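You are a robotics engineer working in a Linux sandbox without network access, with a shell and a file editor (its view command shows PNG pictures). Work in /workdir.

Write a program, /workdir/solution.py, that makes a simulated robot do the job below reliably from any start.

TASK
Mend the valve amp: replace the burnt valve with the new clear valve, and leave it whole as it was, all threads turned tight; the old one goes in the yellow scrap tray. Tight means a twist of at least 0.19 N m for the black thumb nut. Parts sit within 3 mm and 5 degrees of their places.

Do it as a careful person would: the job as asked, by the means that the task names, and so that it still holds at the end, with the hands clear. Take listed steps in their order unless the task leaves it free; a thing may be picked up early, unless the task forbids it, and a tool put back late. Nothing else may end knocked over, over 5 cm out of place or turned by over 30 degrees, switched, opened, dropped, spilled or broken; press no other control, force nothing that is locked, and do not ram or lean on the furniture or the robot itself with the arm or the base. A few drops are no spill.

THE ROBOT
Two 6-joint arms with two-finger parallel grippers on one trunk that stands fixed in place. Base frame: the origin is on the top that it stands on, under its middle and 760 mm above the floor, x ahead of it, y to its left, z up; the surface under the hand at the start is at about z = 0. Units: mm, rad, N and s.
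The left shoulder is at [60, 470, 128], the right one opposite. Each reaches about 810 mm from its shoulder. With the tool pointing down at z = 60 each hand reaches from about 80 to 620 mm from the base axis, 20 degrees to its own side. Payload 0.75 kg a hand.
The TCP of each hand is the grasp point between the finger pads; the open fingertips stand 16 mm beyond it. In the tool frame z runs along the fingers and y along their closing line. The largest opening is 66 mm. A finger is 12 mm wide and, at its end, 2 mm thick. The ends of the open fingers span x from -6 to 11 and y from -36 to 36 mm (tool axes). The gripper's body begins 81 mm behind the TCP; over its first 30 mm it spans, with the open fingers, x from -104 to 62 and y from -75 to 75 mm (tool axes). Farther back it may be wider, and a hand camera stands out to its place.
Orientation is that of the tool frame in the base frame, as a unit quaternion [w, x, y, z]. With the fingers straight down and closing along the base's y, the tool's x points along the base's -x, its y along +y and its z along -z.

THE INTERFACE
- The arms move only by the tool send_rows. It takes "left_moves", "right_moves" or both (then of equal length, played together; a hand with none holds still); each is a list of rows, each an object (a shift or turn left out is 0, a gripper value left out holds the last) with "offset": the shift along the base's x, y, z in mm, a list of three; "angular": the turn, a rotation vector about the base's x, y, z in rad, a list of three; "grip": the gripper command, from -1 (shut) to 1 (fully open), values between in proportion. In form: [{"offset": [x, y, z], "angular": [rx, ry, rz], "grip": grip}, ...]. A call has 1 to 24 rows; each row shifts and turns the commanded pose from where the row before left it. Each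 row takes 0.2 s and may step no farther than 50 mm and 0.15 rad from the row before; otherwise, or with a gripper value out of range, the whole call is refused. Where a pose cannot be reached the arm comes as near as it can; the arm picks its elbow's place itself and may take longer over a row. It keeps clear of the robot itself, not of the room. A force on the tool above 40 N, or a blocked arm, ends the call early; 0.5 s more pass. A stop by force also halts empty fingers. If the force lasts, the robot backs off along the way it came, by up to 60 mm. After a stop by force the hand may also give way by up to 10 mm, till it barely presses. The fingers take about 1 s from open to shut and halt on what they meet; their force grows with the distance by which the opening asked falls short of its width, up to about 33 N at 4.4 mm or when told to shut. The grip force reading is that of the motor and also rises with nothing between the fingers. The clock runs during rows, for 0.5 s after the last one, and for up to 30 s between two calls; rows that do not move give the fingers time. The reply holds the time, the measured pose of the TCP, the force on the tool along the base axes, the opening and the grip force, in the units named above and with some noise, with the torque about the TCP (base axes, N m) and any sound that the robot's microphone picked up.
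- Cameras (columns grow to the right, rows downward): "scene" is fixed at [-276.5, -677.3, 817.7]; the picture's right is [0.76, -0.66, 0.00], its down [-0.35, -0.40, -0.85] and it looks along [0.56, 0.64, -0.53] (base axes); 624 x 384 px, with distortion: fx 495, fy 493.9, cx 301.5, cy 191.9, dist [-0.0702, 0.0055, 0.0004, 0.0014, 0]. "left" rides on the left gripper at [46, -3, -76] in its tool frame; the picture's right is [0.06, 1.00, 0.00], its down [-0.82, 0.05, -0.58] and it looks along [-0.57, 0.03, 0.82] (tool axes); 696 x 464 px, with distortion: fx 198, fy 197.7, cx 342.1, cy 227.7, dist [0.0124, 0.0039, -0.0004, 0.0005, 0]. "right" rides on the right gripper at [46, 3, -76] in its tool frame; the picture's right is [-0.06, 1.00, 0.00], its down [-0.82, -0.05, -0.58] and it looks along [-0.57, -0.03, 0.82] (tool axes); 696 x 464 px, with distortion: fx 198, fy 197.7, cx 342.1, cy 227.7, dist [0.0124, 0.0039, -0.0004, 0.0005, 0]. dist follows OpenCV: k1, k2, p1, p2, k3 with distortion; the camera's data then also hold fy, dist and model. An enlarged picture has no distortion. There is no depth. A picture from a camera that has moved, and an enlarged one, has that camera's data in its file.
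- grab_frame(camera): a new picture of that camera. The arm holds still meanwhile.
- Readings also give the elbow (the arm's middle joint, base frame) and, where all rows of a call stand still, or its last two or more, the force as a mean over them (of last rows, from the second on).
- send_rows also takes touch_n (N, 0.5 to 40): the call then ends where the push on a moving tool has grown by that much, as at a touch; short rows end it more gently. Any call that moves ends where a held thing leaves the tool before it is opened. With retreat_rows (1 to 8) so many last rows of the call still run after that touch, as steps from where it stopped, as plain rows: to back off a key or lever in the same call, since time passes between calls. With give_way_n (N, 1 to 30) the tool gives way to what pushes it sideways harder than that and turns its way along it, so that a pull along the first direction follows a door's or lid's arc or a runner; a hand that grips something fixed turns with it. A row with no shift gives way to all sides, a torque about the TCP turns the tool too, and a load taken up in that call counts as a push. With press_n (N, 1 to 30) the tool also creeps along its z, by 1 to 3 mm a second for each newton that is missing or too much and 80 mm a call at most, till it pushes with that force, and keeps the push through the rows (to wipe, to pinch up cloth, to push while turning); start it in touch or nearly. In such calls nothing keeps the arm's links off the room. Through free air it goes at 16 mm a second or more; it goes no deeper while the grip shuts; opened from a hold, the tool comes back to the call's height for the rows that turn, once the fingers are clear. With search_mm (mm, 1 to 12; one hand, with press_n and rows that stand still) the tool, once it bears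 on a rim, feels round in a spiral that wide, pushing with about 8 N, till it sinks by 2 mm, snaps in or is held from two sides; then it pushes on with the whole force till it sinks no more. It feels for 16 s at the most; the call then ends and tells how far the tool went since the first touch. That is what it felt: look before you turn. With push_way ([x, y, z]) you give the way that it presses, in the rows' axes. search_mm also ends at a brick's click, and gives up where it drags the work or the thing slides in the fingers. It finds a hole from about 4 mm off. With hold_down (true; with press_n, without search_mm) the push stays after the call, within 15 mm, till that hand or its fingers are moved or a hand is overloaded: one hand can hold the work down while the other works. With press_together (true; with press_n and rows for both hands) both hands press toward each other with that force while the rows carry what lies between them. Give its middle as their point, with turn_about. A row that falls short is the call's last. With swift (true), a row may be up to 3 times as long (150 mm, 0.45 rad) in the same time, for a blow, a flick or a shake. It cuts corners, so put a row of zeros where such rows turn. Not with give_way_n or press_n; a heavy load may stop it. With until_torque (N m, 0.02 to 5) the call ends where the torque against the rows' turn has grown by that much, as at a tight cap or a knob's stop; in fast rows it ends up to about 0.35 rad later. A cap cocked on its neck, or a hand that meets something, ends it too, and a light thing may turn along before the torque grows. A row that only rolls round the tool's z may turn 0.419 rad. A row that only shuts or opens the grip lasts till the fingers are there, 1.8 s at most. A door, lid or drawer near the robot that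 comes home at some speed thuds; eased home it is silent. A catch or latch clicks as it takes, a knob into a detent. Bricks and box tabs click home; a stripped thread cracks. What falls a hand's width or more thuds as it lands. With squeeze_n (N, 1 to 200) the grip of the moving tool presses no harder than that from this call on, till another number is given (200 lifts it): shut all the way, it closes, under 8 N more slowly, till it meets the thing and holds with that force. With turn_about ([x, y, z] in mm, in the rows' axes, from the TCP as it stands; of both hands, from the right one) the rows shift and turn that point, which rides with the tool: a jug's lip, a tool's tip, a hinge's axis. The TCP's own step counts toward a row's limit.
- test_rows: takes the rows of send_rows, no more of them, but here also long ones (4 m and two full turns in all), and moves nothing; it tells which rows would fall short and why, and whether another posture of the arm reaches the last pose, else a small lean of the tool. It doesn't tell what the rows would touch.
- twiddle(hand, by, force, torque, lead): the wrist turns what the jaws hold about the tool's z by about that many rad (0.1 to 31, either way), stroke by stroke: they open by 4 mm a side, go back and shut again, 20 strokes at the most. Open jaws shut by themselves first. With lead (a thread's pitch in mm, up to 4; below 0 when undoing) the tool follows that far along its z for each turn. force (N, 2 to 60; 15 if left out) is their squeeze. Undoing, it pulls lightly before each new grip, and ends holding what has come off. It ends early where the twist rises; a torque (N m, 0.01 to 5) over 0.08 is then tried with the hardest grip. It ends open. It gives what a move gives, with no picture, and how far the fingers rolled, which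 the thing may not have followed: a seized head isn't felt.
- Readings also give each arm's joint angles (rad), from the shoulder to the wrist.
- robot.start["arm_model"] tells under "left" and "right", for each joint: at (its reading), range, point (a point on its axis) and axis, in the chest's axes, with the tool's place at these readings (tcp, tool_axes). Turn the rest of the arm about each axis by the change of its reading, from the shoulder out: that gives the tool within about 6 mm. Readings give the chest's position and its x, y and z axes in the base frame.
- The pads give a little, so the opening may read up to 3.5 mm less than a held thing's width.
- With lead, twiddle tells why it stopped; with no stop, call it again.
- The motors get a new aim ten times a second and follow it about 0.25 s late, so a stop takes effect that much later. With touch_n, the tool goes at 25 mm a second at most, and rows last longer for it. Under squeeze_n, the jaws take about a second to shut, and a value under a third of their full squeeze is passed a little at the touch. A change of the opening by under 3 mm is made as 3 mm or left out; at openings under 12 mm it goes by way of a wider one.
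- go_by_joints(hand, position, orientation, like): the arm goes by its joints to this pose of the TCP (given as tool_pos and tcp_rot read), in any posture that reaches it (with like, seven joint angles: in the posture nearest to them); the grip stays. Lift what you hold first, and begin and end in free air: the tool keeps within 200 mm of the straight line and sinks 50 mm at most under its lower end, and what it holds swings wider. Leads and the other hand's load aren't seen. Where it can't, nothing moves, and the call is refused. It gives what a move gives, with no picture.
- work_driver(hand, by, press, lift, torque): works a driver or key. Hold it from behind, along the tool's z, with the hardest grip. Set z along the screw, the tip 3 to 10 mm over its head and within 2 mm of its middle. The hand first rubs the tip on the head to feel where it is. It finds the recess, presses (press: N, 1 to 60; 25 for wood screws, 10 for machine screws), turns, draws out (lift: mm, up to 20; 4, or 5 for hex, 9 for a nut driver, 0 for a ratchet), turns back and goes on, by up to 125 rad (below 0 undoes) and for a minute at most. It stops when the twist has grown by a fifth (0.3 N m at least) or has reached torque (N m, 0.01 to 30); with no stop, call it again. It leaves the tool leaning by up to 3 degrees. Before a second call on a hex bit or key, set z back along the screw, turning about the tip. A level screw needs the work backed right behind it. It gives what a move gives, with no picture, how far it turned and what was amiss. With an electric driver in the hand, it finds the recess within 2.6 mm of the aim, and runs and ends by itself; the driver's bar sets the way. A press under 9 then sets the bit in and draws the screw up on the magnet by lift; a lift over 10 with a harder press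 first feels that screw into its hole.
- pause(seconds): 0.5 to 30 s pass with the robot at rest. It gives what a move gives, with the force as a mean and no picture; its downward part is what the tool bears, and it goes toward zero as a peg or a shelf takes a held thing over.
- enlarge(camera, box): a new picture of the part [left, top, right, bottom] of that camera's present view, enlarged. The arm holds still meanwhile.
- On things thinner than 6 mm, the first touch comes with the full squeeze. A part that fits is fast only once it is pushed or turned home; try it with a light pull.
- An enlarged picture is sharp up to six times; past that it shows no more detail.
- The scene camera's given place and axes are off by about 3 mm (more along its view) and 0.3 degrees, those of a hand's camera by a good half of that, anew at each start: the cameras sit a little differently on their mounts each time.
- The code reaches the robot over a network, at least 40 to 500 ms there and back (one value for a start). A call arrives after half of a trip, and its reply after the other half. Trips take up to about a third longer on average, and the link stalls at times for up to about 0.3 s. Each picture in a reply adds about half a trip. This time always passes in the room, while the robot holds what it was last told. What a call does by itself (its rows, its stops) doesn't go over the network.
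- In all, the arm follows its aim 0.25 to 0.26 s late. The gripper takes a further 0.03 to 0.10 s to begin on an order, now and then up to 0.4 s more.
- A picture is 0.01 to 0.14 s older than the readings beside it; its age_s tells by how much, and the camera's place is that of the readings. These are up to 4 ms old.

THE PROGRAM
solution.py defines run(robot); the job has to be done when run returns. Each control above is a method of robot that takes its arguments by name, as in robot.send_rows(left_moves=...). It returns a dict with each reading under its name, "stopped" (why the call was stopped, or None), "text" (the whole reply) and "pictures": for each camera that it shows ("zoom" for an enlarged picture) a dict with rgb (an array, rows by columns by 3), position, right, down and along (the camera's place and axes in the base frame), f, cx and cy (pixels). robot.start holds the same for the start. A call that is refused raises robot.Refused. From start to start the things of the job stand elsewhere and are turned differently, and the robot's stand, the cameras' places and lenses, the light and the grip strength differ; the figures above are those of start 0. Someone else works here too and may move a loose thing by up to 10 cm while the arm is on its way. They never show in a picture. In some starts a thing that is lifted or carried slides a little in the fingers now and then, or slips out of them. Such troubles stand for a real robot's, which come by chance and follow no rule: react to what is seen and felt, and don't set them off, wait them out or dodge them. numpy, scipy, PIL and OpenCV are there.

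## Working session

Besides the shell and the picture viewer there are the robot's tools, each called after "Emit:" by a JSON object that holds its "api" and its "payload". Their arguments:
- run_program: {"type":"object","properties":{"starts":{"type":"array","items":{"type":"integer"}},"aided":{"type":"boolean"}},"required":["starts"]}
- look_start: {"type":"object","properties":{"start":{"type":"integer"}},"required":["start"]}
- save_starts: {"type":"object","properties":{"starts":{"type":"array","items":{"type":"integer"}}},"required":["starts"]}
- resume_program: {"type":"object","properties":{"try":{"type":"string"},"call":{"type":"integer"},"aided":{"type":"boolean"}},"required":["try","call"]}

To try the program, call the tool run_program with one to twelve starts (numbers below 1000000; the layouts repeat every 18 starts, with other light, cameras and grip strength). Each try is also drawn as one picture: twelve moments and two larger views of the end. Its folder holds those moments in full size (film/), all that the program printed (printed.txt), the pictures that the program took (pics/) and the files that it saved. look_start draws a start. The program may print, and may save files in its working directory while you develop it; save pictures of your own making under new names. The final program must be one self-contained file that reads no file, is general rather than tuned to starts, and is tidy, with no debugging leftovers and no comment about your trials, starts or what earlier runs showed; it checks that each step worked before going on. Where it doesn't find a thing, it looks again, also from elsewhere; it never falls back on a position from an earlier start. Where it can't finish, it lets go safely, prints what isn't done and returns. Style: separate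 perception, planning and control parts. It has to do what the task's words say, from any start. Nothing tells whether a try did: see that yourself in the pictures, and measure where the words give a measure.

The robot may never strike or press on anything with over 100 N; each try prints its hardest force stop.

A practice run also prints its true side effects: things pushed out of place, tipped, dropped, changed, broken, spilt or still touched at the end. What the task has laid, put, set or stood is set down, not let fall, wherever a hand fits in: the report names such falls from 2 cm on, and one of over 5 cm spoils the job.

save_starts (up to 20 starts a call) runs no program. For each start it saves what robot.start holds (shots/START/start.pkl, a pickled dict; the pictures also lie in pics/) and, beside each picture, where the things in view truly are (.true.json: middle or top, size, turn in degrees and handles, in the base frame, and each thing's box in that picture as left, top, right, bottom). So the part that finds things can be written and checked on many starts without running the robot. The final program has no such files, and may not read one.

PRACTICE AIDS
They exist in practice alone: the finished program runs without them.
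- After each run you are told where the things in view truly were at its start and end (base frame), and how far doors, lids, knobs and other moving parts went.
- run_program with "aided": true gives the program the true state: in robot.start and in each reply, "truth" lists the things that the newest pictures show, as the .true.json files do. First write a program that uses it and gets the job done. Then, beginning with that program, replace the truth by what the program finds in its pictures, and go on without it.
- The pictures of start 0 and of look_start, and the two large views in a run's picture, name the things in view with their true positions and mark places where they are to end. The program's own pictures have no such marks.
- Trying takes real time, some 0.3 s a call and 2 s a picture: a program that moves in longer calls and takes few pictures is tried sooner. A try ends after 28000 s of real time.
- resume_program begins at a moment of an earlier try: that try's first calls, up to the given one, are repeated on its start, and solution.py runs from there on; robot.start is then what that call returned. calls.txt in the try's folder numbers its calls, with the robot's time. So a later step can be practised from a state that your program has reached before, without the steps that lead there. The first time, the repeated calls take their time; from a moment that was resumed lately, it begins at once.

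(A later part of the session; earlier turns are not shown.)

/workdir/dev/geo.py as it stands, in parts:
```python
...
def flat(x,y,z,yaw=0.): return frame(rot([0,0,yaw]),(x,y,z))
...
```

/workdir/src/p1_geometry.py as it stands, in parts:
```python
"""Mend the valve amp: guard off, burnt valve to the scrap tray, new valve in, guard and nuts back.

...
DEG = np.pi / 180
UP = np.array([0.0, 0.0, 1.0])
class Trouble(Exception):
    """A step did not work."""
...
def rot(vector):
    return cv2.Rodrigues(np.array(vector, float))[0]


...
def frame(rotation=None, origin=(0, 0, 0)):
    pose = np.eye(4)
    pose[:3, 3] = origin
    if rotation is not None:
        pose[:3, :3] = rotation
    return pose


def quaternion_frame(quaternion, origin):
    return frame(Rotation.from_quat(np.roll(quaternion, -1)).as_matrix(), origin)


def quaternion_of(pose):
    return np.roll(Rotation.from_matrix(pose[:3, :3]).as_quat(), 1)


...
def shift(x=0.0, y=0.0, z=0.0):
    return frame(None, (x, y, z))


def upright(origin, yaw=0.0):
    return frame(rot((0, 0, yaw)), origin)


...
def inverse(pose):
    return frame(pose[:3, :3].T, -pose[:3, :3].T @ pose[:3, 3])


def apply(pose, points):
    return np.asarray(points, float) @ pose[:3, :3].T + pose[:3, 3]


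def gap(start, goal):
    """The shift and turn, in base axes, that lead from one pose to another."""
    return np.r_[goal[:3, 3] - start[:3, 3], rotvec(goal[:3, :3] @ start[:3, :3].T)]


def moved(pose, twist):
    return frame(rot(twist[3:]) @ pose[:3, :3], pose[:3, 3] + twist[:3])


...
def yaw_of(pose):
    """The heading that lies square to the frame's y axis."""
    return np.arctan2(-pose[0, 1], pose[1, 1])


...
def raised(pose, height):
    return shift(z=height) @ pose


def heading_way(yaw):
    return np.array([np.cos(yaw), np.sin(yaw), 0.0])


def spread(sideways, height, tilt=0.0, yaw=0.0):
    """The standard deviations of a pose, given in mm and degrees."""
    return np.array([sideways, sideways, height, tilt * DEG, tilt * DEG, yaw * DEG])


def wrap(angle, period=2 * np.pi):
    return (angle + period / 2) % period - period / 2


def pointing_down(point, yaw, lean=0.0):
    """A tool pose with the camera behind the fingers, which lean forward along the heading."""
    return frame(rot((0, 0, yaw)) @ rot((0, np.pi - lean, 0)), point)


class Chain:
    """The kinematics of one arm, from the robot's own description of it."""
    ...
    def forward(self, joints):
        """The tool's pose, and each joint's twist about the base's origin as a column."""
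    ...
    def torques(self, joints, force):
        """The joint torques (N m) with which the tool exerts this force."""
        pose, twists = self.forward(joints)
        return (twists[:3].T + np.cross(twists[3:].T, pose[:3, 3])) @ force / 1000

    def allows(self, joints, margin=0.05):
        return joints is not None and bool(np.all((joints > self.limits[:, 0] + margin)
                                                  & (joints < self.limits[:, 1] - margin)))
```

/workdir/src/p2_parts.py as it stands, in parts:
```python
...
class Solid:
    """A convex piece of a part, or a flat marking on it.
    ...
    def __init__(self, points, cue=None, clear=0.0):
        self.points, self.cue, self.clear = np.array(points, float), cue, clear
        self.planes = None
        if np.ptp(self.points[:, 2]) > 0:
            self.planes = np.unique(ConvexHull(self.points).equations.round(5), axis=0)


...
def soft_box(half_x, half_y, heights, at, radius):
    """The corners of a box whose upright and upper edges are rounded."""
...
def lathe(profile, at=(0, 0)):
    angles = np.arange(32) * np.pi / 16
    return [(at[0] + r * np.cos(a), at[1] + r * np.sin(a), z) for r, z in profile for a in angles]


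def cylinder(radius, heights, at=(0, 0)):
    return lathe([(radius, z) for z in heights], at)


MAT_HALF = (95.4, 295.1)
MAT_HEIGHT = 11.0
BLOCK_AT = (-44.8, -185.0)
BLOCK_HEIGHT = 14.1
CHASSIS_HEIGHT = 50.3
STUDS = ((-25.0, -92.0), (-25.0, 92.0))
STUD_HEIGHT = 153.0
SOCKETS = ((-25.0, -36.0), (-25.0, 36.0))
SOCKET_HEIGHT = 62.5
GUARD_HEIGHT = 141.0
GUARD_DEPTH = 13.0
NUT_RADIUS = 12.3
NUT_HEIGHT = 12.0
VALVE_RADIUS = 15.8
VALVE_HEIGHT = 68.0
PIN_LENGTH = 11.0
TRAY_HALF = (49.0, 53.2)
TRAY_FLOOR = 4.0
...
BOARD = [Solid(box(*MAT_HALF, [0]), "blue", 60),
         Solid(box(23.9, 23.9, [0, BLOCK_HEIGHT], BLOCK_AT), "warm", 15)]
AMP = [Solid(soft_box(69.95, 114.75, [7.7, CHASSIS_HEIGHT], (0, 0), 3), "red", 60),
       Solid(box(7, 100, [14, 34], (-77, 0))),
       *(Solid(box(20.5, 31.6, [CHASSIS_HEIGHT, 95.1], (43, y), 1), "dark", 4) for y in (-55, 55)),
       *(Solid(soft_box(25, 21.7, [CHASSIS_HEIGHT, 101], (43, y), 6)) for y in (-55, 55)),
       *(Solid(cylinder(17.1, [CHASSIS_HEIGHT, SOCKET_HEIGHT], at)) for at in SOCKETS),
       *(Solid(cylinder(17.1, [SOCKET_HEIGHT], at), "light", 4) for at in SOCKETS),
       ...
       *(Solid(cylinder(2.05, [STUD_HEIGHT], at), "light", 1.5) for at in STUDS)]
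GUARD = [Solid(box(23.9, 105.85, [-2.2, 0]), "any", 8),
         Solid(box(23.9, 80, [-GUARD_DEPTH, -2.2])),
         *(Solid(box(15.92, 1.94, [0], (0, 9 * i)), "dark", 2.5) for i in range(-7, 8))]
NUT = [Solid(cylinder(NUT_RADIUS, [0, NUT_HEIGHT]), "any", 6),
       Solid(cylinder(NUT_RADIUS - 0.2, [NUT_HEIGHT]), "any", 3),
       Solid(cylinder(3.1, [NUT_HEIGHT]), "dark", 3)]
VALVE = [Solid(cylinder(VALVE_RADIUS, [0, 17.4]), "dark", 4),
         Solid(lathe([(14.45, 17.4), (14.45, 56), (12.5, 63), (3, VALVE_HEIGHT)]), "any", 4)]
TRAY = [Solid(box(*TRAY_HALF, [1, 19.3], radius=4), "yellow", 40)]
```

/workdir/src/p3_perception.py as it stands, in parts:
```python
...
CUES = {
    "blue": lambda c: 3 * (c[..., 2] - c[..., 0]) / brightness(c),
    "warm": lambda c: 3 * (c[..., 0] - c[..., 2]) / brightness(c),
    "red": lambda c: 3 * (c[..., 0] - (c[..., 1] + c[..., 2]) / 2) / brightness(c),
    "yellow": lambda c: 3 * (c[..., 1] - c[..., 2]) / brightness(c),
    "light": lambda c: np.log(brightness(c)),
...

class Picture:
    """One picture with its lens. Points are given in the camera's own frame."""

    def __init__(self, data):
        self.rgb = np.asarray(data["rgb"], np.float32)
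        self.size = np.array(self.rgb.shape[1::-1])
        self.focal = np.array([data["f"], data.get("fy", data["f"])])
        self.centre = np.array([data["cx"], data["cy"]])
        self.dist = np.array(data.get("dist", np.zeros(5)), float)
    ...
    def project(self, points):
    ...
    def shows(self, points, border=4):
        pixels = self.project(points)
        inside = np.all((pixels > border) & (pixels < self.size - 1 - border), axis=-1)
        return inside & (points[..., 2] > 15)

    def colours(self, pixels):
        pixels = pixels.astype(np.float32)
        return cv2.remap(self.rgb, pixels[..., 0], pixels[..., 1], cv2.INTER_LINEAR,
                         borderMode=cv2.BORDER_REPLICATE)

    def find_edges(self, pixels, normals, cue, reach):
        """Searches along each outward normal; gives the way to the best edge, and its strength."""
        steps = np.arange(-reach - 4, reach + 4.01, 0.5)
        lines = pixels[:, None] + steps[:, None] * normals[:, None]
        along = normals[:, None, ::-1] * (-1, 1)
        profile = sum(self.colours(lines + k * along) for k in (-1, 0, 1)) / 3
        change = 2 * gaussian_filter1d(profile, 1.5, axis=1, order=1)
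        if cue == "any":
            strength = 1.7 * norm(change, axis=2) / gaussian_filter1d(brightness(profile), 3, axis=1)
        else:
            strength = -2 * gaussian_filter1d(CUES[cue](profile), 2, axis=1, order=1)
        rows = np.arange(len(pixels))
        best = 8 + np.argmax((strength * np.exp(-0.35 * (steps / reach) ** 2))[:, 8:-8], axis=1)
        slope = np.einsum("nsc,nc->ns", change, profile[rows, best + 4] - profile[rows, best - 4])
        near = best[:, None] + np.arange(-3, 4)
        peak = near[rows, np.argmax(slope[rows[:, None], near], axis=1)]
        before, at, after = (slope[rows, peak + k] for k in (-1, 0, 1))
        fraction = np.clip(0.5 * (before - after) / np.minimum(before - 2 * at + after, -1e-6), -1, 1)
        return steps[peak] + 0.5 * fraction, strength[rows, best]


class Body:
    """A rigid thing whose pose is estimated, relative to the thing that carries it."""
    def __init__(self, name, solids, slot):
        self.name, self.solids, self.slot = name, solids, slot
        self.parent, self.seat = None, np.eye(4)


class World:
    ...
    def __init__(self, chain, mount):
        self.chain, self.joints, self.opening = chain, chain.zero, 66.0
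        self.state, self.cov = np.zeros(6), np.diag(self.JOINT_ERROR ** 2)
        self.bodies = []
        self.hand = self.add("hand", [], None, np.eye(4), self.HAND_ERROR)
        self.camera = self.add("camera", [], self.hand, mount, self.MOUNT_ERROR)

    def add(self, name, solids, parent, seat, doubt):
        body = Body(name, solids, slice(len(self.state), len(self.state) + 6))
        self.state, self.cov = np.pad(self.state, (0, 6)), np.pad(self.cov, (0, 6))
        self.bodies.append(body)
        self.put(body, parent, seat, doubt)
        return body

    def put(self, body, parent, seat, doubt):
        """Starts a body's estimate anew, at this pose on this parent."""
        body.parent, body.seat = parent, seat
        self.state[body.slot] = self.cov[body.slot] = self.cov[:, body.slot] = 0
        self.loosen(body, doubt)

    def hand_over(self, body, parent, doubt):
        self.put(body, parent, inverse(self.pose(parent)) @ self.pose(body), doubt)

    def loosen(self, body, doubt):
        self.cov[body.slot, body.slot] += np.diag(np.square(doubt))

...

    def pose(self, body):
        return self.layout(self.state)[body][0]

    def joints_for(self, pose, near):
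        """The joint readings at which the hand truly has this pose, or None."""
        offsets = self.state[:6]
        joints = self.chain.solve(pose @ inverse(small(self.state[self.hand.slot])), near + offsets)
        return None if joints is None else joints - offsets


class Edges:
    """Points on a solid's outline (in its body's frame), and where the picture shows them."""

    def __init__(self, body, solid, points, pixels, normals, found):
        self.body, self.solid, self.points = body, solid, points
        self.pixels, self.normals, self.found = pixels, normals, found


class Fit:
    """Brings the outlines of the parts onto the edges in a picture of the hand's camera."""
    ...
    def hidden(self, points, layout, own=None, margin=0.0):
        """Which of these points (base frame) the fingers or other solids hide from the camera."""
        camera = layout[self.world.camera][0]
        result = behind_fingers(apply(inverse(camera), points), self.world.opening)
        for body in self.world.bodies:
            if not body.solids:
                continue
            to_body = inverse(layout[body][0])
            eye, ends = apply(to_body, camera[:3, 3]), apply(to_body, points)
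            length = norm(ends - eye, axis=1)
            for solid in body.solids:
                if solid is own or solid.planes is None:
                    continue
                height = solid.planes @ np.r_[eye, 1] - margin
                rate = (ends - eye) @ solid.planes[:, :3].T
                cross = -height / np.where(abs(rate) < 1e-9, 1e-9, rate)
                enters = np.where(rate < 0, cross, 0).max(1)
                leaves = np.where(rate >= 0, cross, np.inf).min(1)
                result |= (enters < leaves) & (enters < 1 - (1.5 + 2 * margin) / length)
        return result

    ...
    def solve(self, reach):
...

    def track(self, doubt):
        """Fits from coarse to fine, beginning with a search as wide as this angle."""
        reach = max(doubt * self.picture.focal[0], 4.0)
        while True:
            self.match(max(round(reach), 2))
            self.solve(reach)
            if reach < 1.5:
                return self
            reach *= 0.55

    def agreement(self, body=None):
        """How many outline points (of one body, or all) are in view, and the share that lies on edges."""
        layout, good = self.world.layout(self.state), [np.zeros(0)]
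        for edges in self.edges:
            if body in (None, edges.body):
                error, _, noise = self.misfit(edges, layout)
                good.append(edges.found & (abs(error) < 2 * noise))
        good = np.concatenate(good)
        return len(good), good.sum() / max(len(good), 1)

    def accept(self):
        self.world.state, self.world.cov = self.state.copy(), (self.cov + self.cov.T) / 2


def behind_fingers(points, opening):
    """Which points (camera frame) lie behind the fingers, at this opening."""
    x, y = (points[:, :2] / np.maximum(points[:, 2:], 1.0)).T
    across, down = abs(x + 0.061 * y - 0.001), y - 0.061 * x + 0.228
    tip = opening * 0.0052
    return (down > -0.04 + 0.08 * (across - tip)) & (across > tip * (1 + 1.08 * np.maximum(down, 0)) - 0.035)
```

```bash
cd /workdir; python - <<'E'
s=open('src/p2_parts.py').read()
s=s.replace('Solid(cylinder(NUT_RADIUS - 0.2, [NUT_HEIGHT]), "any", 3)','Solid(cylinder(NUT_RADIUS, [NUT_HEIGHT]), "any", 3)').replace('cylinder(3.1, [NUT_HEIGHT])','cylinder(3.2, [NUT_HEIGHT])').replace('NUT_RADIUS = 12.3','NUT_RADIUS = 12.25')
s=s.replace('''        self.planes = None
        if np.ptp(self.points[:, 2]) > 0:
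            self.planes = np.unique(ConvexHull(self.points).equations.round(5), axis=0)
''','''        self.planes, self.skin = None, self.points
        if np.ptp(self.points[:, 2]) > 0:
            hull = ConvexHull(self.points)
            self.planes = np.unique(hull.equations.round(5), axis=0)
            steps = np.ceil(np.ptp(self.points, axis=0).max() / 5)
            mixes = [(a, b, steps - a - b) for a in np.arange(steps + 1) for b in np.arange(steps + 1 - a)]
            skin = (np.array(mixes) / steps @ self.points[hull.simplices]).reshape(-1, 3)
            self.skin = skin[np.unique(np.round(skin / 5), axis=0, return_index=True)[1]]
''')
s=s.replace('''MAT_HALF = (95.4, 295.1)''','''MAT_HALF = (95.4, 295.1)''').replace('CHASSIS_HEIGHT = 50.3','CHASSIS_HALF = (69.95, 114.75)\nCHASSIS_HEIGHT = 50.3').replace('soft_box(69.95, 114.75,','soft_box(*CHASSIS_HALF,')
s=s.replace('GUARD_HEIGHT = 141.0','GUARD_AT = (-25.0, 0.0)\nGUARD_HALF = (23.9, 105.85)\nGUARD_HEIGHT = 141.0\nGUARD_PLATE = 2.2').replace('box(23.9, 105.85, [-2.2, 0])','box(*GUARD_HALF, [-GUARD_PLATE, 0])').replace('box(23.9, 80, [-GUARD_DEPTH, -2.2])','box(GUARD_HALF[0], 80, [-GUARD_DEPTH, -GUARD_PLATE])')
s=s.replace('NUT_HEIGHT = 12.0','NUT_HEIGHT = 12.0\nTHREAD_LENGTH = 6.0\nTHREAD_PITCH = 1.0').replace('VALVE_RADIUS = 15.8','VALVE_RADIUS = 15.8\nGLASS_RADIUS = 14.45').replace('(14.45, 17.4), (14.45, 56)','(GLASS_RADIUS, 17.4), (GLASS_RADIUS, 56)')
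s=s.replace('PIN_LENGTH = 11.0','PIN_LENGTH = 11.0\nCONTACT_LENGTH = 6.0')
open('src/p2_parts.py','w').write(s)

s=open('src/p3_perception.py').read()
s=s.replace('''class Picture:''','''HUES = {"red": (0, 13, 0.4, 0.1), "yellow": (51, 11, 0.33, 0.3), "blue": (210, 30, 0.2, 0.08)}


class Picture:''')
s=s.replace('''    def find_edges(''','''    def mask(self, colour):
        """Where the picture has this colour: by hue and its width, least saturation and value."""
        hue, saturation, value = cv2.split(cv2.cvtColor(cv2.GaussianBlur(self.rgb, (0, 0), 0.8) / 255,
                                                        cv2.COLOR_RGB2HSV))
        centre, width, least_saturation, least_value = HUES[colour]
        return (abs(wrap(hue - centre, 360)) < width) & (saturation > least_saturation) & (value > least_value)

    def find_edges(''')
s=s.replace('''        self.parent, self.seat = None, np.eye(4)
''','''        self.parent, self.seat, self.located = None, np.eye(4), False
''')
s=s.replace('''        self.hand = self.add("hand", [], None, np.eye(4), self.HAND_ERROR)
        self.camera = self.add("camera", [], self.hand, mount, self.MOUNT_ERROR)

    def add(self, name, solids, parent, seat, doubt):
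        body = Body(name, solids, slice(len(self.state), len(self.state) + 6))
        self.state, self.cov = np.pad(self.state, (0, 6)), np.pad(self.cov, (0, 6))
        self.bodies.append(body)
        self.put(body, parent, seat, doubt)
        return body
''','''        self.hand, self.camera = self.add("hand", []), self.add("camera", [])
        self.put(self.hand, None, np.eye(4), self.HAND_ERROR)
        self.put(self.camera, self.hand, mount, self.MOUNT_ERROR)

    def add(self, name, solids):
        body = Body(name, solids, slice(len(self.state), len(self.state) + 6))
        self.state, self.cov = np.pad(self.state, (0, 6)), np.pad(self.cov, (0, 6))
        self.bodies.append(body)
        return body

    @property
    def parts(self):
        return [body for body in self.bodies if body.solids and body.located]
''')
s=s.replace("body.parent, body.seat = parent, seat\n","body.parent, body.seat, body.located = parent, seat, True\n")
s=s.replace('''    def pose(self, body):
        return self.layout(self.state)[body][0]
''','''    def pose(self, body, on=None):
        layout = self.layout(self.state)
        return inverse(layout[on][0]) @ layout[body][0]
''')
s=s.replace("self.put(body, parent, inverse(self.pose(parent)) @ self.pose(body), doubt)","self.put(body, parent, self.pose(body, parent), doubt)")
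s=s.replace('''        for body in self.world.bodies:
            if not body.solids:
                continue
''','''        for body in self.world.parts:
''')
s=s.replace('''        for body in self.world.bodies:
            to_view''','''        for body in self.world.parts:
            to_view''')
s=s.replace('''    def track(self, doubt):
        """Fits from coarse to fine, beginning with a search as wide as this angle."""
        reach = max(doubt * self.picture.focal[0], 4.0)
''','''    def doubt(self):
        """The angle by which the least certain part may lie off its expected place in the view."""
        layout, angles = self.world.layout(self.state), [1.2 * DEG]
        camera, camera_sway = layout[self.world.camera]
        for body in self.world.parts:
            pose, sway = layout[body]
            sway, way = sway - camera_sway, pose[:3, 3] - camera[:3, 3]
            sway = np.cross((sway[:3] + np.cross(sway[3:].T, pose[:3, 3]).T).T, way / (way @ way))
            angles.append(2 * np.sqrt(np.trace(sway.T @ self.cov @ sway)))
        return min(max(angles), 6 * DEG)

    def track(self):
        """Fits from coarse to fine."""
        reach = self.doubt() * self.picture.focal[0]
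''')
s=s.replace('''    def agreement(self, body=None):
        """How many outline points (of one body, or all) are in view, and the share that lies on edges."""''','''    def agreement(self, *bodies):
        """How many outline points of these bodies are in view, and the share that lies on edges."""''').replace('if body in (None, edges.body):','if edges.body in bodies:')
s=s.replace('''    def accept(self):''','''    def shows(self, body, share=0.55):
        count, good = self.agreement(body)
        return count >= 12 and good >= share

    def score(self, *bodies):
        count, good = self.agreement(*bodies)
        return count * (good - 0.4)

    def accept(self):''')
s=s.replace("result = behind_fingers(apply(inverse(camera), points), self.world.opening)","result = self.world.behind_fingers(apply(inverse(camera), points))")
i=s.index('def behind_fingers'); s=s[:i].rstrip()+'\n'
s=s.replace('''        self.chain, self.joints, self.opening = chain, chain.zero, 66.0
''','''        self.chain, self.joints, self.opening = chain, chain.zero, 66.0
        self.roll = mount[0, 0]
''')
s=s.replace('''class Edges:''','''    def behind_fingers(self, points):
        """Which points (camera frame) lie behind the fingers, at their present opening."""
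        x, y = np.moveaxis(points[..., :2] / np.maximum(points[..., 2:], 1.0), -1, 0)
        across, down = abs(x + self.roll * y), y - self.roll * x + 0.228
        tip = self.opening * 0.0052
        return (down > -0.04 + 0.08 * (across - tip)) & (across > tip * (1 + 1.08 * np.maximum(down, 0)) - 0.035)


class Edges:''').replace('''joints - offsets


    def behind''','''joints - offsets

    def behind''')
open('src/p3_perception.py','w').write(s)
E
cat > src/p3_search.py <<'E'


class Plan:
    """A level slice of the room around a point, as one picture shows it."""

    def __init__(self, picture, camera, centre, reach, cell, blocked=None):
        steps = np.arange(-reach, reach + 0.1, cell)
        self.cell, self.points = cell, centre + np.stack(np.meshgrid(steps, steps, [0.0]), -1)[:, :, 0]
        seen = apply(inverse(camera @ picture.lens), self.points)
        self.pixels = picture.project(seen).astype(np.float32)
        self.valid = picture.shows(seen, 0)
        if blocked:
            self.valid &= ~blocked(self.points.reshape(-1, 3)).reshape(self.valid.shape)

    def of(self, image):
        values = cv2.remap(image.astype(np.float32), self.pixels[..., 0], self.pixels[..., 1], cv2.INTER_LINEAR)
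        return values * self.valid

    def within(self, pose, half):
        return np.all(abs(apply(inverse(pose), self.points)[..., :2]) < half, axis=-1)

    def find(self, values, half, band, count=1):
        """The best places for a rectangle (or a disc, given one radius) high in value, with a low band round it."""
        size = int((norm(half) + band) / self.cell)
        grid = np.stack(np.meshgrid(*[np.arange(-size, size + 1) * self.cell] * 2), -1)
        yaws = np.arange(0, np.pi, 3 * DEG) if len(half) == 2 else [0.0]
        scores = []
        for yaw in yaws:
            local = abs(grid @ rot((0, 0, yaw))[:2, :2]) if len(half) == 2 else norm(grid, axis=-1, keepdims=True)
            outside = (local - half).max(-1)
            kernel = ((outside < 0) * 2.0 - (outside < band)) / (outside < 0).sum()
            scores.append(cv2.filter2D(values.astype(np.float32), -1, kernel, borderType=cv2.BORDER_CONSTANT))
        turns, best = np.argmax(scores, axis=0), np.max(scores, axis=0)
        places = []
        for _ in range(count):
            at = np.unravel_index(np.argmax(best), best.shape)
            places.append((float(best[at]), upright(self.points[at], yaws[turns[at]])))
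            best[norm(self.points - self.points[at], axis=-1) < min(half)] = -np.inf
        return places


def find_mat(picture, camera, blocked=None):
    """The pose of the blue mat, up to a half turn, or None."""
    plan = Plan(picture, camera, (300, 0, MAT_HEIGHT), 750, 6, blocked)
    blue = plan.of(picture.mask("blue"))
    score, pose = plan.find(blue, MAT_HALF, 60)[0]
    return pose if score > 0.08 else None


class Bench(World):
    """The world of this job: a board with the amp, a spare valve and the scrap tray on it."""

    def __init__(self, chain, mount):
        super().__init__(chain, mount)
        self.board, self.amp = self.add("board", BOARD), self.add("amp", AMP)
        self.guard, self.tray = self.add("guard", GUARD), self.add("tray", TRAY)
        self.nuts = [self.add("thumb nut", NUT) for _ in STUDS]
        self.valves = [self.add("fitted valve", VALVE) for _ in SOCKETS]
        self.spare = self.add("new valve", VALVE)

    def plan(self, picture, centre, reach, cell, behind_parts=False):
        layout = self.layout(self.state)
        camera = layout[self.camera][0]

        def blocked(points):
            if behind_parts:
                return Fit(self, picture).hidden(points, layout, margin=2.0)
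            return self.behind_fingers(apply(inverse(camera), points))

        return Plan(picture, camera, centre, reach, cell, blocked)

    def update(self, picture):
        """Follows all located parts in a new picture."""
        for body in self.parts:
            if body.parent is self.hand:
                self.loosen(body, spread(0.5, 0.5, 1.0, 0.5 * (body is self.guard)))
            elif body in (self.board, self.amp, self.tray):
                self.loosen(body, spread(0.15, 0, 0, 0.03))
        fit = Fit(self, picture).track()
        fit.accept()
        return fit

    def choose(self, picture, guesses, judged):
        """Tries each guess, a list of arguments for put, and keeps the one that fits the picture best."""
        before, trials = (self.state.copy(), self.cov.copy()), []
        for guess in guesses:
            self.state, self.cov = before[0].copy(), before[1].copy()
            for placing in guess:
                self.put(*placing)
            fit = Fit(self, picture).track()
            trials.append((fit.score(*judged), fit, guess))
        _, fit, guess = max(trials, key=lambda trial: trial[0])
        self.state, self.cov = before
        for placing in guess:
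            self.put(*placing)
        return fit

    def find_amp(self, picture, mat):
        """The pose of the red chassis on or at this mat, up to a half turn, or None."""
        plan = self.plan(picture, mat[:3, 3] + CHASSIS_HEIGHT * UP, 420, 3)
        red = plan.of(picture.mask("red")) * plan.within(mat, np.add(MAT_HALF, 30))
        score, pose = plan.find(red, CHASSIS_HALF, 25)[0]
        return raised(pose, -CHASSIS_HEIGHT) if score > 0.08 else None

    def discover(self, picture):
        """Locates the board and the whole amp in a view from above. True if they are seen beyond doubt."""
        camera = self.pose(self.camera)
        mat = find_mat(picture, camera, lambda points: self.behind_fingers(apply(inverse(camera), points)))
        amp = None if mat is None else self.find_amp(picture, mat)
        if amp is None:
            return False
        fitted = [(self.guard, self.amp, shift(*GUARD_AT, GUARD_HEIGHT), spread(0.5, 0.05, 0.05, 0.25)),
                  (self.spare, self.board, shift(*BLOCK_AT, BLOCK_HEIGHT), spread(0.5, 0.1))]
        fitted += [(nut, self.amp, shift(*at, GUARD_HEIGHT), spread(0.1, 0.1)) for nut, at in zip(self.nuts, STUDS)]
        fitted += [(valve, self.amp, shift(*at, SOCKET_HEIGHT), spread(0.1, 0.2, 0.3))
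                   for valve, at in zip(self.valves, SOCKETS)]
        turns = [upright((0, 0, 0), yaw) for yaw in (0, np.pi)]
        guesses = [[(self.board, None, mat @ first, spread(30, 2, 0.1, 4)),
                    (self.amp, self.board, inverse(mat @ first) @ amp @ second, spread(12, 0.1, 0.03, 3)), *fitted]
                   for first in turns for second in turns]
        fit = self.choose(picture, guesses, [self.board, self.amp, self.guard, self.spare])
        if not (fit.shows(self.board, 0.65) and fit.shows(self.amp) and fit.shows(self.guard, 0.65)):
            for body in self.parts:
                body.located = False
            return False
        fit.accept()
        return True

    def find_tray(self, picture):
        self.tray.located = False
        board = self.pose(self.board)
        plan = self.plan(picture, board[:3, 3] + 15 * UP, 480, 4)
        yellow = plan.of(picture.mask("yellow")) * plan.within(board, np.add(MAT_HALF, 130))
        score, pose = plan.find(yellow, TRAY_HALF, 20)[0]
        if score < 0.3:
            return False
        seat = inverse(board) @ raised(pose, -15)
        guesses = [[(self.tray, self.board, seat @ upright((0, 0, level), yaw), spread(5, 0.3, 0.1, 4))]
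                   for yaw in (0, np.pi / 2) for level in self.levels(seat)]
        return self.confirm(self.tray, self.choose(picture, guesses, [self.tray]), 0.5)

    def levels(self, seat):
        """The heights over the mat at which a thing may rest, at this place of the board."""
        return [0.0] if np.all(abs(seat[:2, 3]) < MAT_HALF) else [0.0, -MAT_HEIGHT]

    def confirm(self, body, fit, share):
        body.located = fit.shows(body, share)
        if body.located:
            fit.accept()
        return body.located

    def gloss(self, picture, valve):
        """How strongly the top of a valve mirrors the room: a good valve's does, a burnt one's is dull."""
        pose = inverse(self.pose(self.camera) @ picture.lens) @ self.pose(valve)
        dome = lathe([(radius, VALVE_HEIGHT - 0.03 * radius ** 2) for radius in np.arange(3, 12.1, 0.5)])
        points = apply(pose, dome).reshape(-1, 32, 3)
        if not picture.shows(points).all():
            return None
        light = CUES["light"](picture.colours(picture.project(points)))
        return float(np.mean(abs(light[2:] - light[:-2])) + np.mean(abs(light - np.roll(light, 1, axis=1))))

    def filling(self, picture):
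        """The share of the tray's floor that something covers, or None if too little of it is seen."""
        tray = self.pose(self.tray)
        plan = self.plan(picture, tray[:3, 3] + (TRAY_FLOOR + 10) * UP, 70, 2)
        floor = plan.within(tray, np.subtract(TRAY_HALF, 10))
        seen = floor & plan.valid
        return None if seen.sum() < 0.7 * floor.sum() else float(1 - plan.of(picture.mask("yellow"))[seen].mean())
E
cat > src/p4_planning.py <<'E'


# ======================================================================================
# Planning
# ======================================================================================

FINGER_REACH = 15.7


class Hold:
    """How a kind of part is held: the TCP's height on it, its width there, the opening before, the squeeze."""

    def __init__(self, height, width, opening, squeeze, depth, yaws):
        self.height, self.width, self.opening, self.squeeze = height, width, opening, squeeze
        self.depth, self.yaws = depth, np.radians(yaws)


NUT_HOLD = Hold(19.0, 2 * NUT_RADIUS - 1, 40, 22, 0.0, range(0, 360, 15))
GUARD_HOLD = Hold(5.5, 2 * GUARD_HALF[0], 66, 28, GUARD_DEPTH, (-90, 90))
VALVE_HOLD = Hold(52.0, 2 * GLASS_RADIUS - 1, 46, 200, PIN_LENGTH, range(0, 360, 15))


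def hand_distance(points, opening):
    """How far each point (tool frame) lies from the fingers, the gripper's body and the camera."""
    x, y, z = points[:, 0], abs(points[:, 1]), points[:, 2]
    back = FINGER_REACH - z
    finger = np.max([-back, opening / 2 - y, 0.9 * (y - opening / 2 - 3 - 0.45 * back),
                     abs(x - 2.5) - 8.5 - 0.25 * back], axis=0)
    body = np.max([z + 81, -104 - x, x - 62, y - 75], axis=0)
    camera = np.max([z + 60, abs(x - 50) - 25, y - 25], axis=0)
    return np.min([finger, body, camera], axis=0)


class Planner:
    """Chooses grasps, parking places and ways that the arm can reach and that keep the hand clear."""

    ROOM = 12.0

    def __init__(self, bench):
        self.bench, self.chain = bench, bench.chain

    def hold(self, body):
        return NUT_HOLD if body.solids is NUT else GUARD_HOLD if body.solids is GUARD else VALVE_HOLD

    def bearing(self, point):
        """The heading from the shoulder to a point."""
        x, y = point[:2] - self.chain.shoulder[:2]
        return np.arctan2(y, x)

    def joints(self, pose):
        """The joint readings for a pose that the arm reaches with some height to spare, or None."""
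        joints = self.bench.joints_for(pose, self.chain.zero)
        if joints is None:
            return None
        joints[5] = wrap(joints[5])
        spare = self.bench.joints_for(raised(pose, 12), joints)
        return joints if self.chain.allows(joints) and self.chain.allows(spare) else None

    def within_reach(self, pose):
        """The pose, leaning outward as little as it takes for the arm to reach it."""
        axis = np.cross(heading_way(self.bearing(pose[:3, 3])), UP)
        for lean in np.radians(range(0, 51, 3)):
            leaning = moved(pose, np.r_[0, 0, 0, axis * lean])
            if self.joints(leaning) is not None:
                return leaning
        raise Trouble("a place is out of the arm's reach")

    def obstacles(self, *ignored):
        layout = self.bench.layout(self.bench.state)
        return np.vstack([apply(layout[body][0], solid.skin) for body in self.bench.parts
                          if body not in ignored and body.parent is not self.bench.hand
                          for solid in body.solids if solid.planes is not None])

    def fence(self):
        """Points a little beyond the board's far side, where other things may stand."""
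        board = self.bench.pose(self.bench.board)
        side = np.sign(board[:2, 0] @ (board[:2, 3] - self.chain.shoulder[:2]))
        return apply(board, [(side * (MAT_HALF[0] + 30), y, z) for y in range(-300, 301, 15) for z in (60, 110, 160)])

    def best(self, poses, opening, obstacles):
        """Of these poses, the reachable one with room for the hand and the least turned wrist, and its room."""
        points, rated = np.vstack([obstacles, self.fence()]), []
        for pose in poses:
            room = min(hand_distance(apply(inverse(pose), points), opening).min(), self.ROOM)
            rated.append((abs(wrap(yaw_of(pose) - self.bearing(pose[:3, 3]))) - room, room, pose))
        for _, room, pose in sorted(rated, key=lambda rating: rating[0]):
            if self.joints(raised(pose, 30)) is not None:
                return pose, room
        return None, -np.inf

    def grasps(self, body, pose):
        hold = self.hold(body)
        return [pose @ pointing_down((0, 0, hold.height), yaw) for yaw in hold.yaws]

    def grasp(self, body, pose=None):
        """The hand's pose for taking a part that lies where it is, or at the given pose."""
        pose = self.bench.pose(body) if pose is None else pose
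        grasp, room = self.best(self.grasps(body, pose), self.hold(body).opening, self.obstacles(body))
        if room < -8:
            raise Trouble(f"the hand can't get at the {body.name}")
        return grasp

    def carrying(self, body, pose):
        """The hand's pose that puts the held part at this pose."""
        return pose @ inverse(self.bench.pose(body, self.bench.hand))

    def turned(self, body, pose, yaw):
        """The pose of a round held part, turned about its axis so that the hand has this heading."""
        return pose @ upright((0, 0, 0), yaw - yaw_of(self.carrying(body, pose)))

    def parking(self, body):
        """A free place on the mat, and the hand's pose there: the guard's next to the amp, others far from it."""
        bench, hold = self.bench, self.hold(body)
        board, amp = bench.pose(bench.board), bench.pose(bench.amp)[:3, 3]
        obstacles = self.obstacles(body)
        others, skin = cKDTree(obstacles[:, :2]), np.vstack([solid.skin for solid in body.solids])
        rows = np.arange(30 - MAT_HALF[1], MAT_HALF[1] - 29.9, 5)
        if body is bench.guard:
            places = [board @ upright((0, y, hold.depth), np.pi / 2) for y in rows]
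            places.sort(key=lambda place: norm(place[:3, 3] - amp))
        else:
            places = [board @ shift(x, y, hold.depth) for x in np.arange(-60, 61, 5) for y in rows[::-3]]
            places.sort(key=lambda place: 0.3 * norm(place[:3, 3] - self.chain.shoulder) - norm(place[:3, 3] - amp))
        for place in places:
            if norm(place[:2, 3] - self.chain.shoulder[:2]) > 185 and others.query(apply(place, skin)[:, :2])[0].min() > 25:
                pose, room = self.best(self.grasps(body, place), hold.opening, obstacles)
                if room >= self.ROOM:
                    return place, pose
        raise Trouble(f"there is no free place for the {body.name}")

    def laying(self, valve):
        """The hand's poses that stand a held valve's foot in the tray and then let the valve swing down flat."""
        tray = self.bench.pose(self.bench.tray)
        length = norm(apply(self.bench.pose(valve, self.bench.hand), (0, 0, -PIN_LENGTH)))
        points, rated = self.obstacles(valve, self.bench.tray), []
        for lean in np.radians([20, 30, 40, 50]):
            for turn in np.radians(range(-60, 61, 15)):
                yaw = self.bearing(tray[:3, 3]) + turn
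                foot = tray[:3, 3] + 30 * heading_way(yaw) + TRAY_FLOOR * UP
                poses = [pointing_down(foot + length * (np.cos(t) * UP - np.sin(t) * heading_way(yaw))
                                       + 2 * np.sin(t) * UP, yaw, lean) for t in np.linspace(lean, 72 * DEG, 12)]
                room = min(hand_distance(apply(inverse(pose), points), VALVE_HOLD.opening).min() for pose in poses)
                rated.append((abs(turn) + 3 * lean - min(room, self.ROOM) / 2, poses))
        for _, poses in sorted(rated, key=lambda rating: rating[0]):
            if all(self.joints(pose) is not None for pose in (raised(poses[0], 50), poses[-1])):
                return poses
        raise Trouble("the tray is out of the arm's reach")

    def transit_height(self):
        held = [self.hold(body) for body in self.bench.parts if body.parent is self.bench.hand]
        hanging = max([FINGER_REACH] + [hold.height + hold.depth for hold in held])
        return MAT_HEIGHT + STUD_HEIGHT + 25 + hanging

    def over(self, pose):
        return raised(pose, max(self.transit_height() - pose[2, 3], 0))

    def way(self, *corners):
        """Poses along straight lines through the corners; those between may lean to stay within reach."""
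        poses = []
        for start, end in zip(corners, corners[1:]):
            step = gap(start, end)
            count = int(np.ceil(max(norm(step[:3]) / 32, norm(step[3:]) / 0.12, 0.01)))
            poses += [self.within_reach(moved(start, step * k / count)) for k in range(1, count + 1)]
        return poses

    def view(self, point, height, yaw=None):
        """A pose at this height from which the camera has the point in full view, above the fingers."""
        yaw = self.bearing(point) if yaw is None else yaw
        for back in (0.05, 0.2, 0.35, 0.5):
            pose = pointing_down((*(point - back * (height - point[2]) * heading_way(yaw))[:2], height), yaw)
            if self.joints(pose) is not None:
                return pose
        return self.within_reach(pose)
E
cat > src/p5_control.py <<'E'


# ======================================================================================
# Control
# ======================================================================================

class Arm:
    """Moves one hand to true poses, by way of the bench's estimate of the reading errors.

    A joint comes to rest off its order: by its sag, and by its play in the direction that it last went.
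    """

    PLAY = np.array([4.5, 8.5, 8.0, 2.5, 2.0, 3.0]) * 1e-3
    STIFFNESS = np.array([120, 345, 245, np.inf, np.inf, np.inf])
    WRIST_RANGE = 2.85
    CAMERA_SHIFT = shift(-2.8)

    def __init__(self, robot, side):
        self.robot, self.side, self.chain = robot, side, Chain(robot.start, side)
        self.command = self.read_pose(robot.start)
        mount = inverse(self.command) @ Picture(robot.start["pictures"][side]).pose
        self.bench = Bench(self.chain, self.CAMERA_SHIFT @ mount)
        self.sag, self.way, self.trim = np.zeros((3, 6))
        self.take(robot.start)

    def read_pose(self, reply):
        return quaternion_frame(reply[self.side + "_tcp_rot"], reply[self.side + "_tool_pos"])

    def take(self, reply):
        rough = np.array(reply[self.side + "_joint angles"])[self.chain.live]
        joints = self.chain.solve(self.read_pose(reply), rough)
        self.reply, self.opening = reply, reply[self.side + "_opening"]
        self.bench.follow(rough if joints is None else joints, self.opening)

    @property
    def joints(self):
        return self.bench.joints

    @property
    def pose(self):
        return self.bench.pose(self.bench.hand)

    @property
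    def twist(self):
        """The torque against a roll that tightens, friction included."""
        return -self.command[:3, 2] @ self.reply[self.side + "_torque"]

    def sync(self):
        """Orders the present pose outright, so that the order is known exactly. Needs free air."""
        self.command = self.chain.forward(self.joints)[0]
        self.take(self.robot.go_by_joints(hand=self.side, position=self.command[:3, 3].tolist(),
                                          orientation=quaternion_of(self.command).tolist(),
                                          like=list(self.reply[self.side + "_joint angles"])))
        self.way = np.zeros(6)
        self.sag = self.lag()

    def lag(self):
        orders = self.chain.solve(self.command, self.joints)
        return self.sag if orders is None else orders - self.joints

    def rows_to(self, orders, least=1):
        rows, last = [], self.command
        for joints in orders:
            pose = self.chain.forward(joints)[0]
            step, last = gap(last, pose), pose
            count = int(np.ceil(max(norm(step[:3]) / 48, norm(step[3:]) / 0.145, least)))
            rows += [{"offset": (step[:3] / count).tolist(), "angular": (step[3:] / count).tolist()}] * count
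        return rows

    def send(self, rows, **options):
        """Plays the rows; True if they ran to their end."""
        for first in range(0, len(rows), 24):
            batch = rows[first:first + 24]
            self.take(self.robot.send_rows(**{self.side + "_moves": batch}, **options))
            if self.reply["stopped"]:
                self.command = self.read_pose(self.reply)
                return False
            for row in batch:
                self.command = moved(self.command, np.r_[row.get("offset", (0, 0, 0)), row.get("angular", (0, 0, 0))])
        return True

    def follow(self, poses, free=True):
        """Goes through these poses. In free air, the miss at the end teaches the joints' sag."""
        orders, joints, anchor = [], self.joints, self.joints
        for pose in poses:
            joints = self.bench.joints_for(pose, joints)
            if not self.chain.allows(joints):
                raise Trouble("a pose is out of the arm's reach")
            going = abs(joints - anchor) > 1e-3
            self.way, anchor = np.where(going, np.sign(joints - anchor), self.way), np.where(going, joints, anchor)
            orders.append(joints + self.sag + self.way * self.PLAY)
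        before, self.trim = self.joints, np.zeros(6)
        if not self.send(self.rows_to(orders, 2 / len(orders))):
            return False
        if free:
            miss = self.lag() - self.sag - self.way * self.PLAY
            stuck = abs(self.joints - before) < 1.5e-3
            gain = np.where(stuck, miss * self.way > 0, 0.5 + 0.4 * (norm(self.joints - before) > 0.2))
            self.sag = self.sag + gain * miss
        return True

    def glide(self, goal, step, free=True):
        """Goes straight to the goal, by this many mm a row."""
        start = self.pose
        way = gap(start, goal)
        count = int(np.ceil(max(norm(way[:3]) / step, norm(way[3:]) / 0.1, 1)))
        return self.follow([moved(start, way * k / count) for k in range(1, count + 1)], free)

    def miss(self, goal, point):
        """How far a point of the tool lies beside its place at the goal, with height and turn counted in."""
        error = gap(self.pose, goal)
        offset = apply(goal, point) - apply(self.pose, point)
        return max(norm(offset[:2]), abs(offset[2]) / 2, norm(error[3:]) * 90)

    def settle(self, goal, tolerance, point=(0, 0, 0), tries=4):
        for _ in range(tries):
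            if self.miss(goal, point) < tolerance or not self.glide(goal, 8):
                break

    def bear(self, line, force):
        """Pushes down with this force (pulls up with a negative one) while keeping to the line of a pose."""
        joints = self.bench.joints_for(raised(line, self.pose[2, 3] - line[2, 3]), self.joints)
        self.trim = (self.trim + 0.8 * (joints - self.joints)) if force else np.zeros(6)
        give = self.chain.torques(joints, -force * UP) / self.STIFFNESS
        self.way = np.zeros(6)
        return self.send(self.rows_to([joints + self.sag + self.trim + give], 2))

    def roll(self, angle, rise=0.0, step=0.41, opening=None, **options):
        """Rolls about the tool's axis, positive to tighten; an opening given is set first."""
        count = int(np.ceil(abs(angle) / step))
        rows = [{"offset": [0, 0, rise / count], "angular": (self.command[:3, 2] * angle / count).tolist()}] * count
        self.way[5] = -np.sign(angle)
        return self.send(([] if opening is None else [self.grip_row(opening)]) + rows, **options)

    def roll_to(self, wrist, **options):
        return abs(self.joints[5] - wrist) < 0.02 or self.roll(self.joints[5] - wrist, **options)

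    @staticmethod
    def grip_row(opening):
        return {"grip": float(np.clip(opening / 33 - 1, -1, 1))}

    def grip(self, opening, **options):
        return self.send([self.grip_row(opening)], **options)

    def picture(self):
        self.whole = Picture(self.robot.grab_frame(camera=self.side)["pictures"][self.side])
        return self.whole

    def close_up(self, point, zoom=3.0):
        """An enlarged picture round a point of the view, of which a whole picture has just been taken."""
        half = self.whole.size / zoom / 2
        pixel = self.whole.project(apply(inverse(self.bench.pose(self.bench.camera)), point))
        centre = np.clip(pixel, half, self.whole.size - half)
        box = [int(v) for v in (*(centre - half), *(centre + half))]
        picture = Picture(self.robot.enlarge(camera=self.side, box=box)["pictures"]["zoom"])
        picture.lens = frame(self.whole.pose[:3, :3].T @ picture.pose[:3, :3])
        return picture
E
```

```text
(no output)
```

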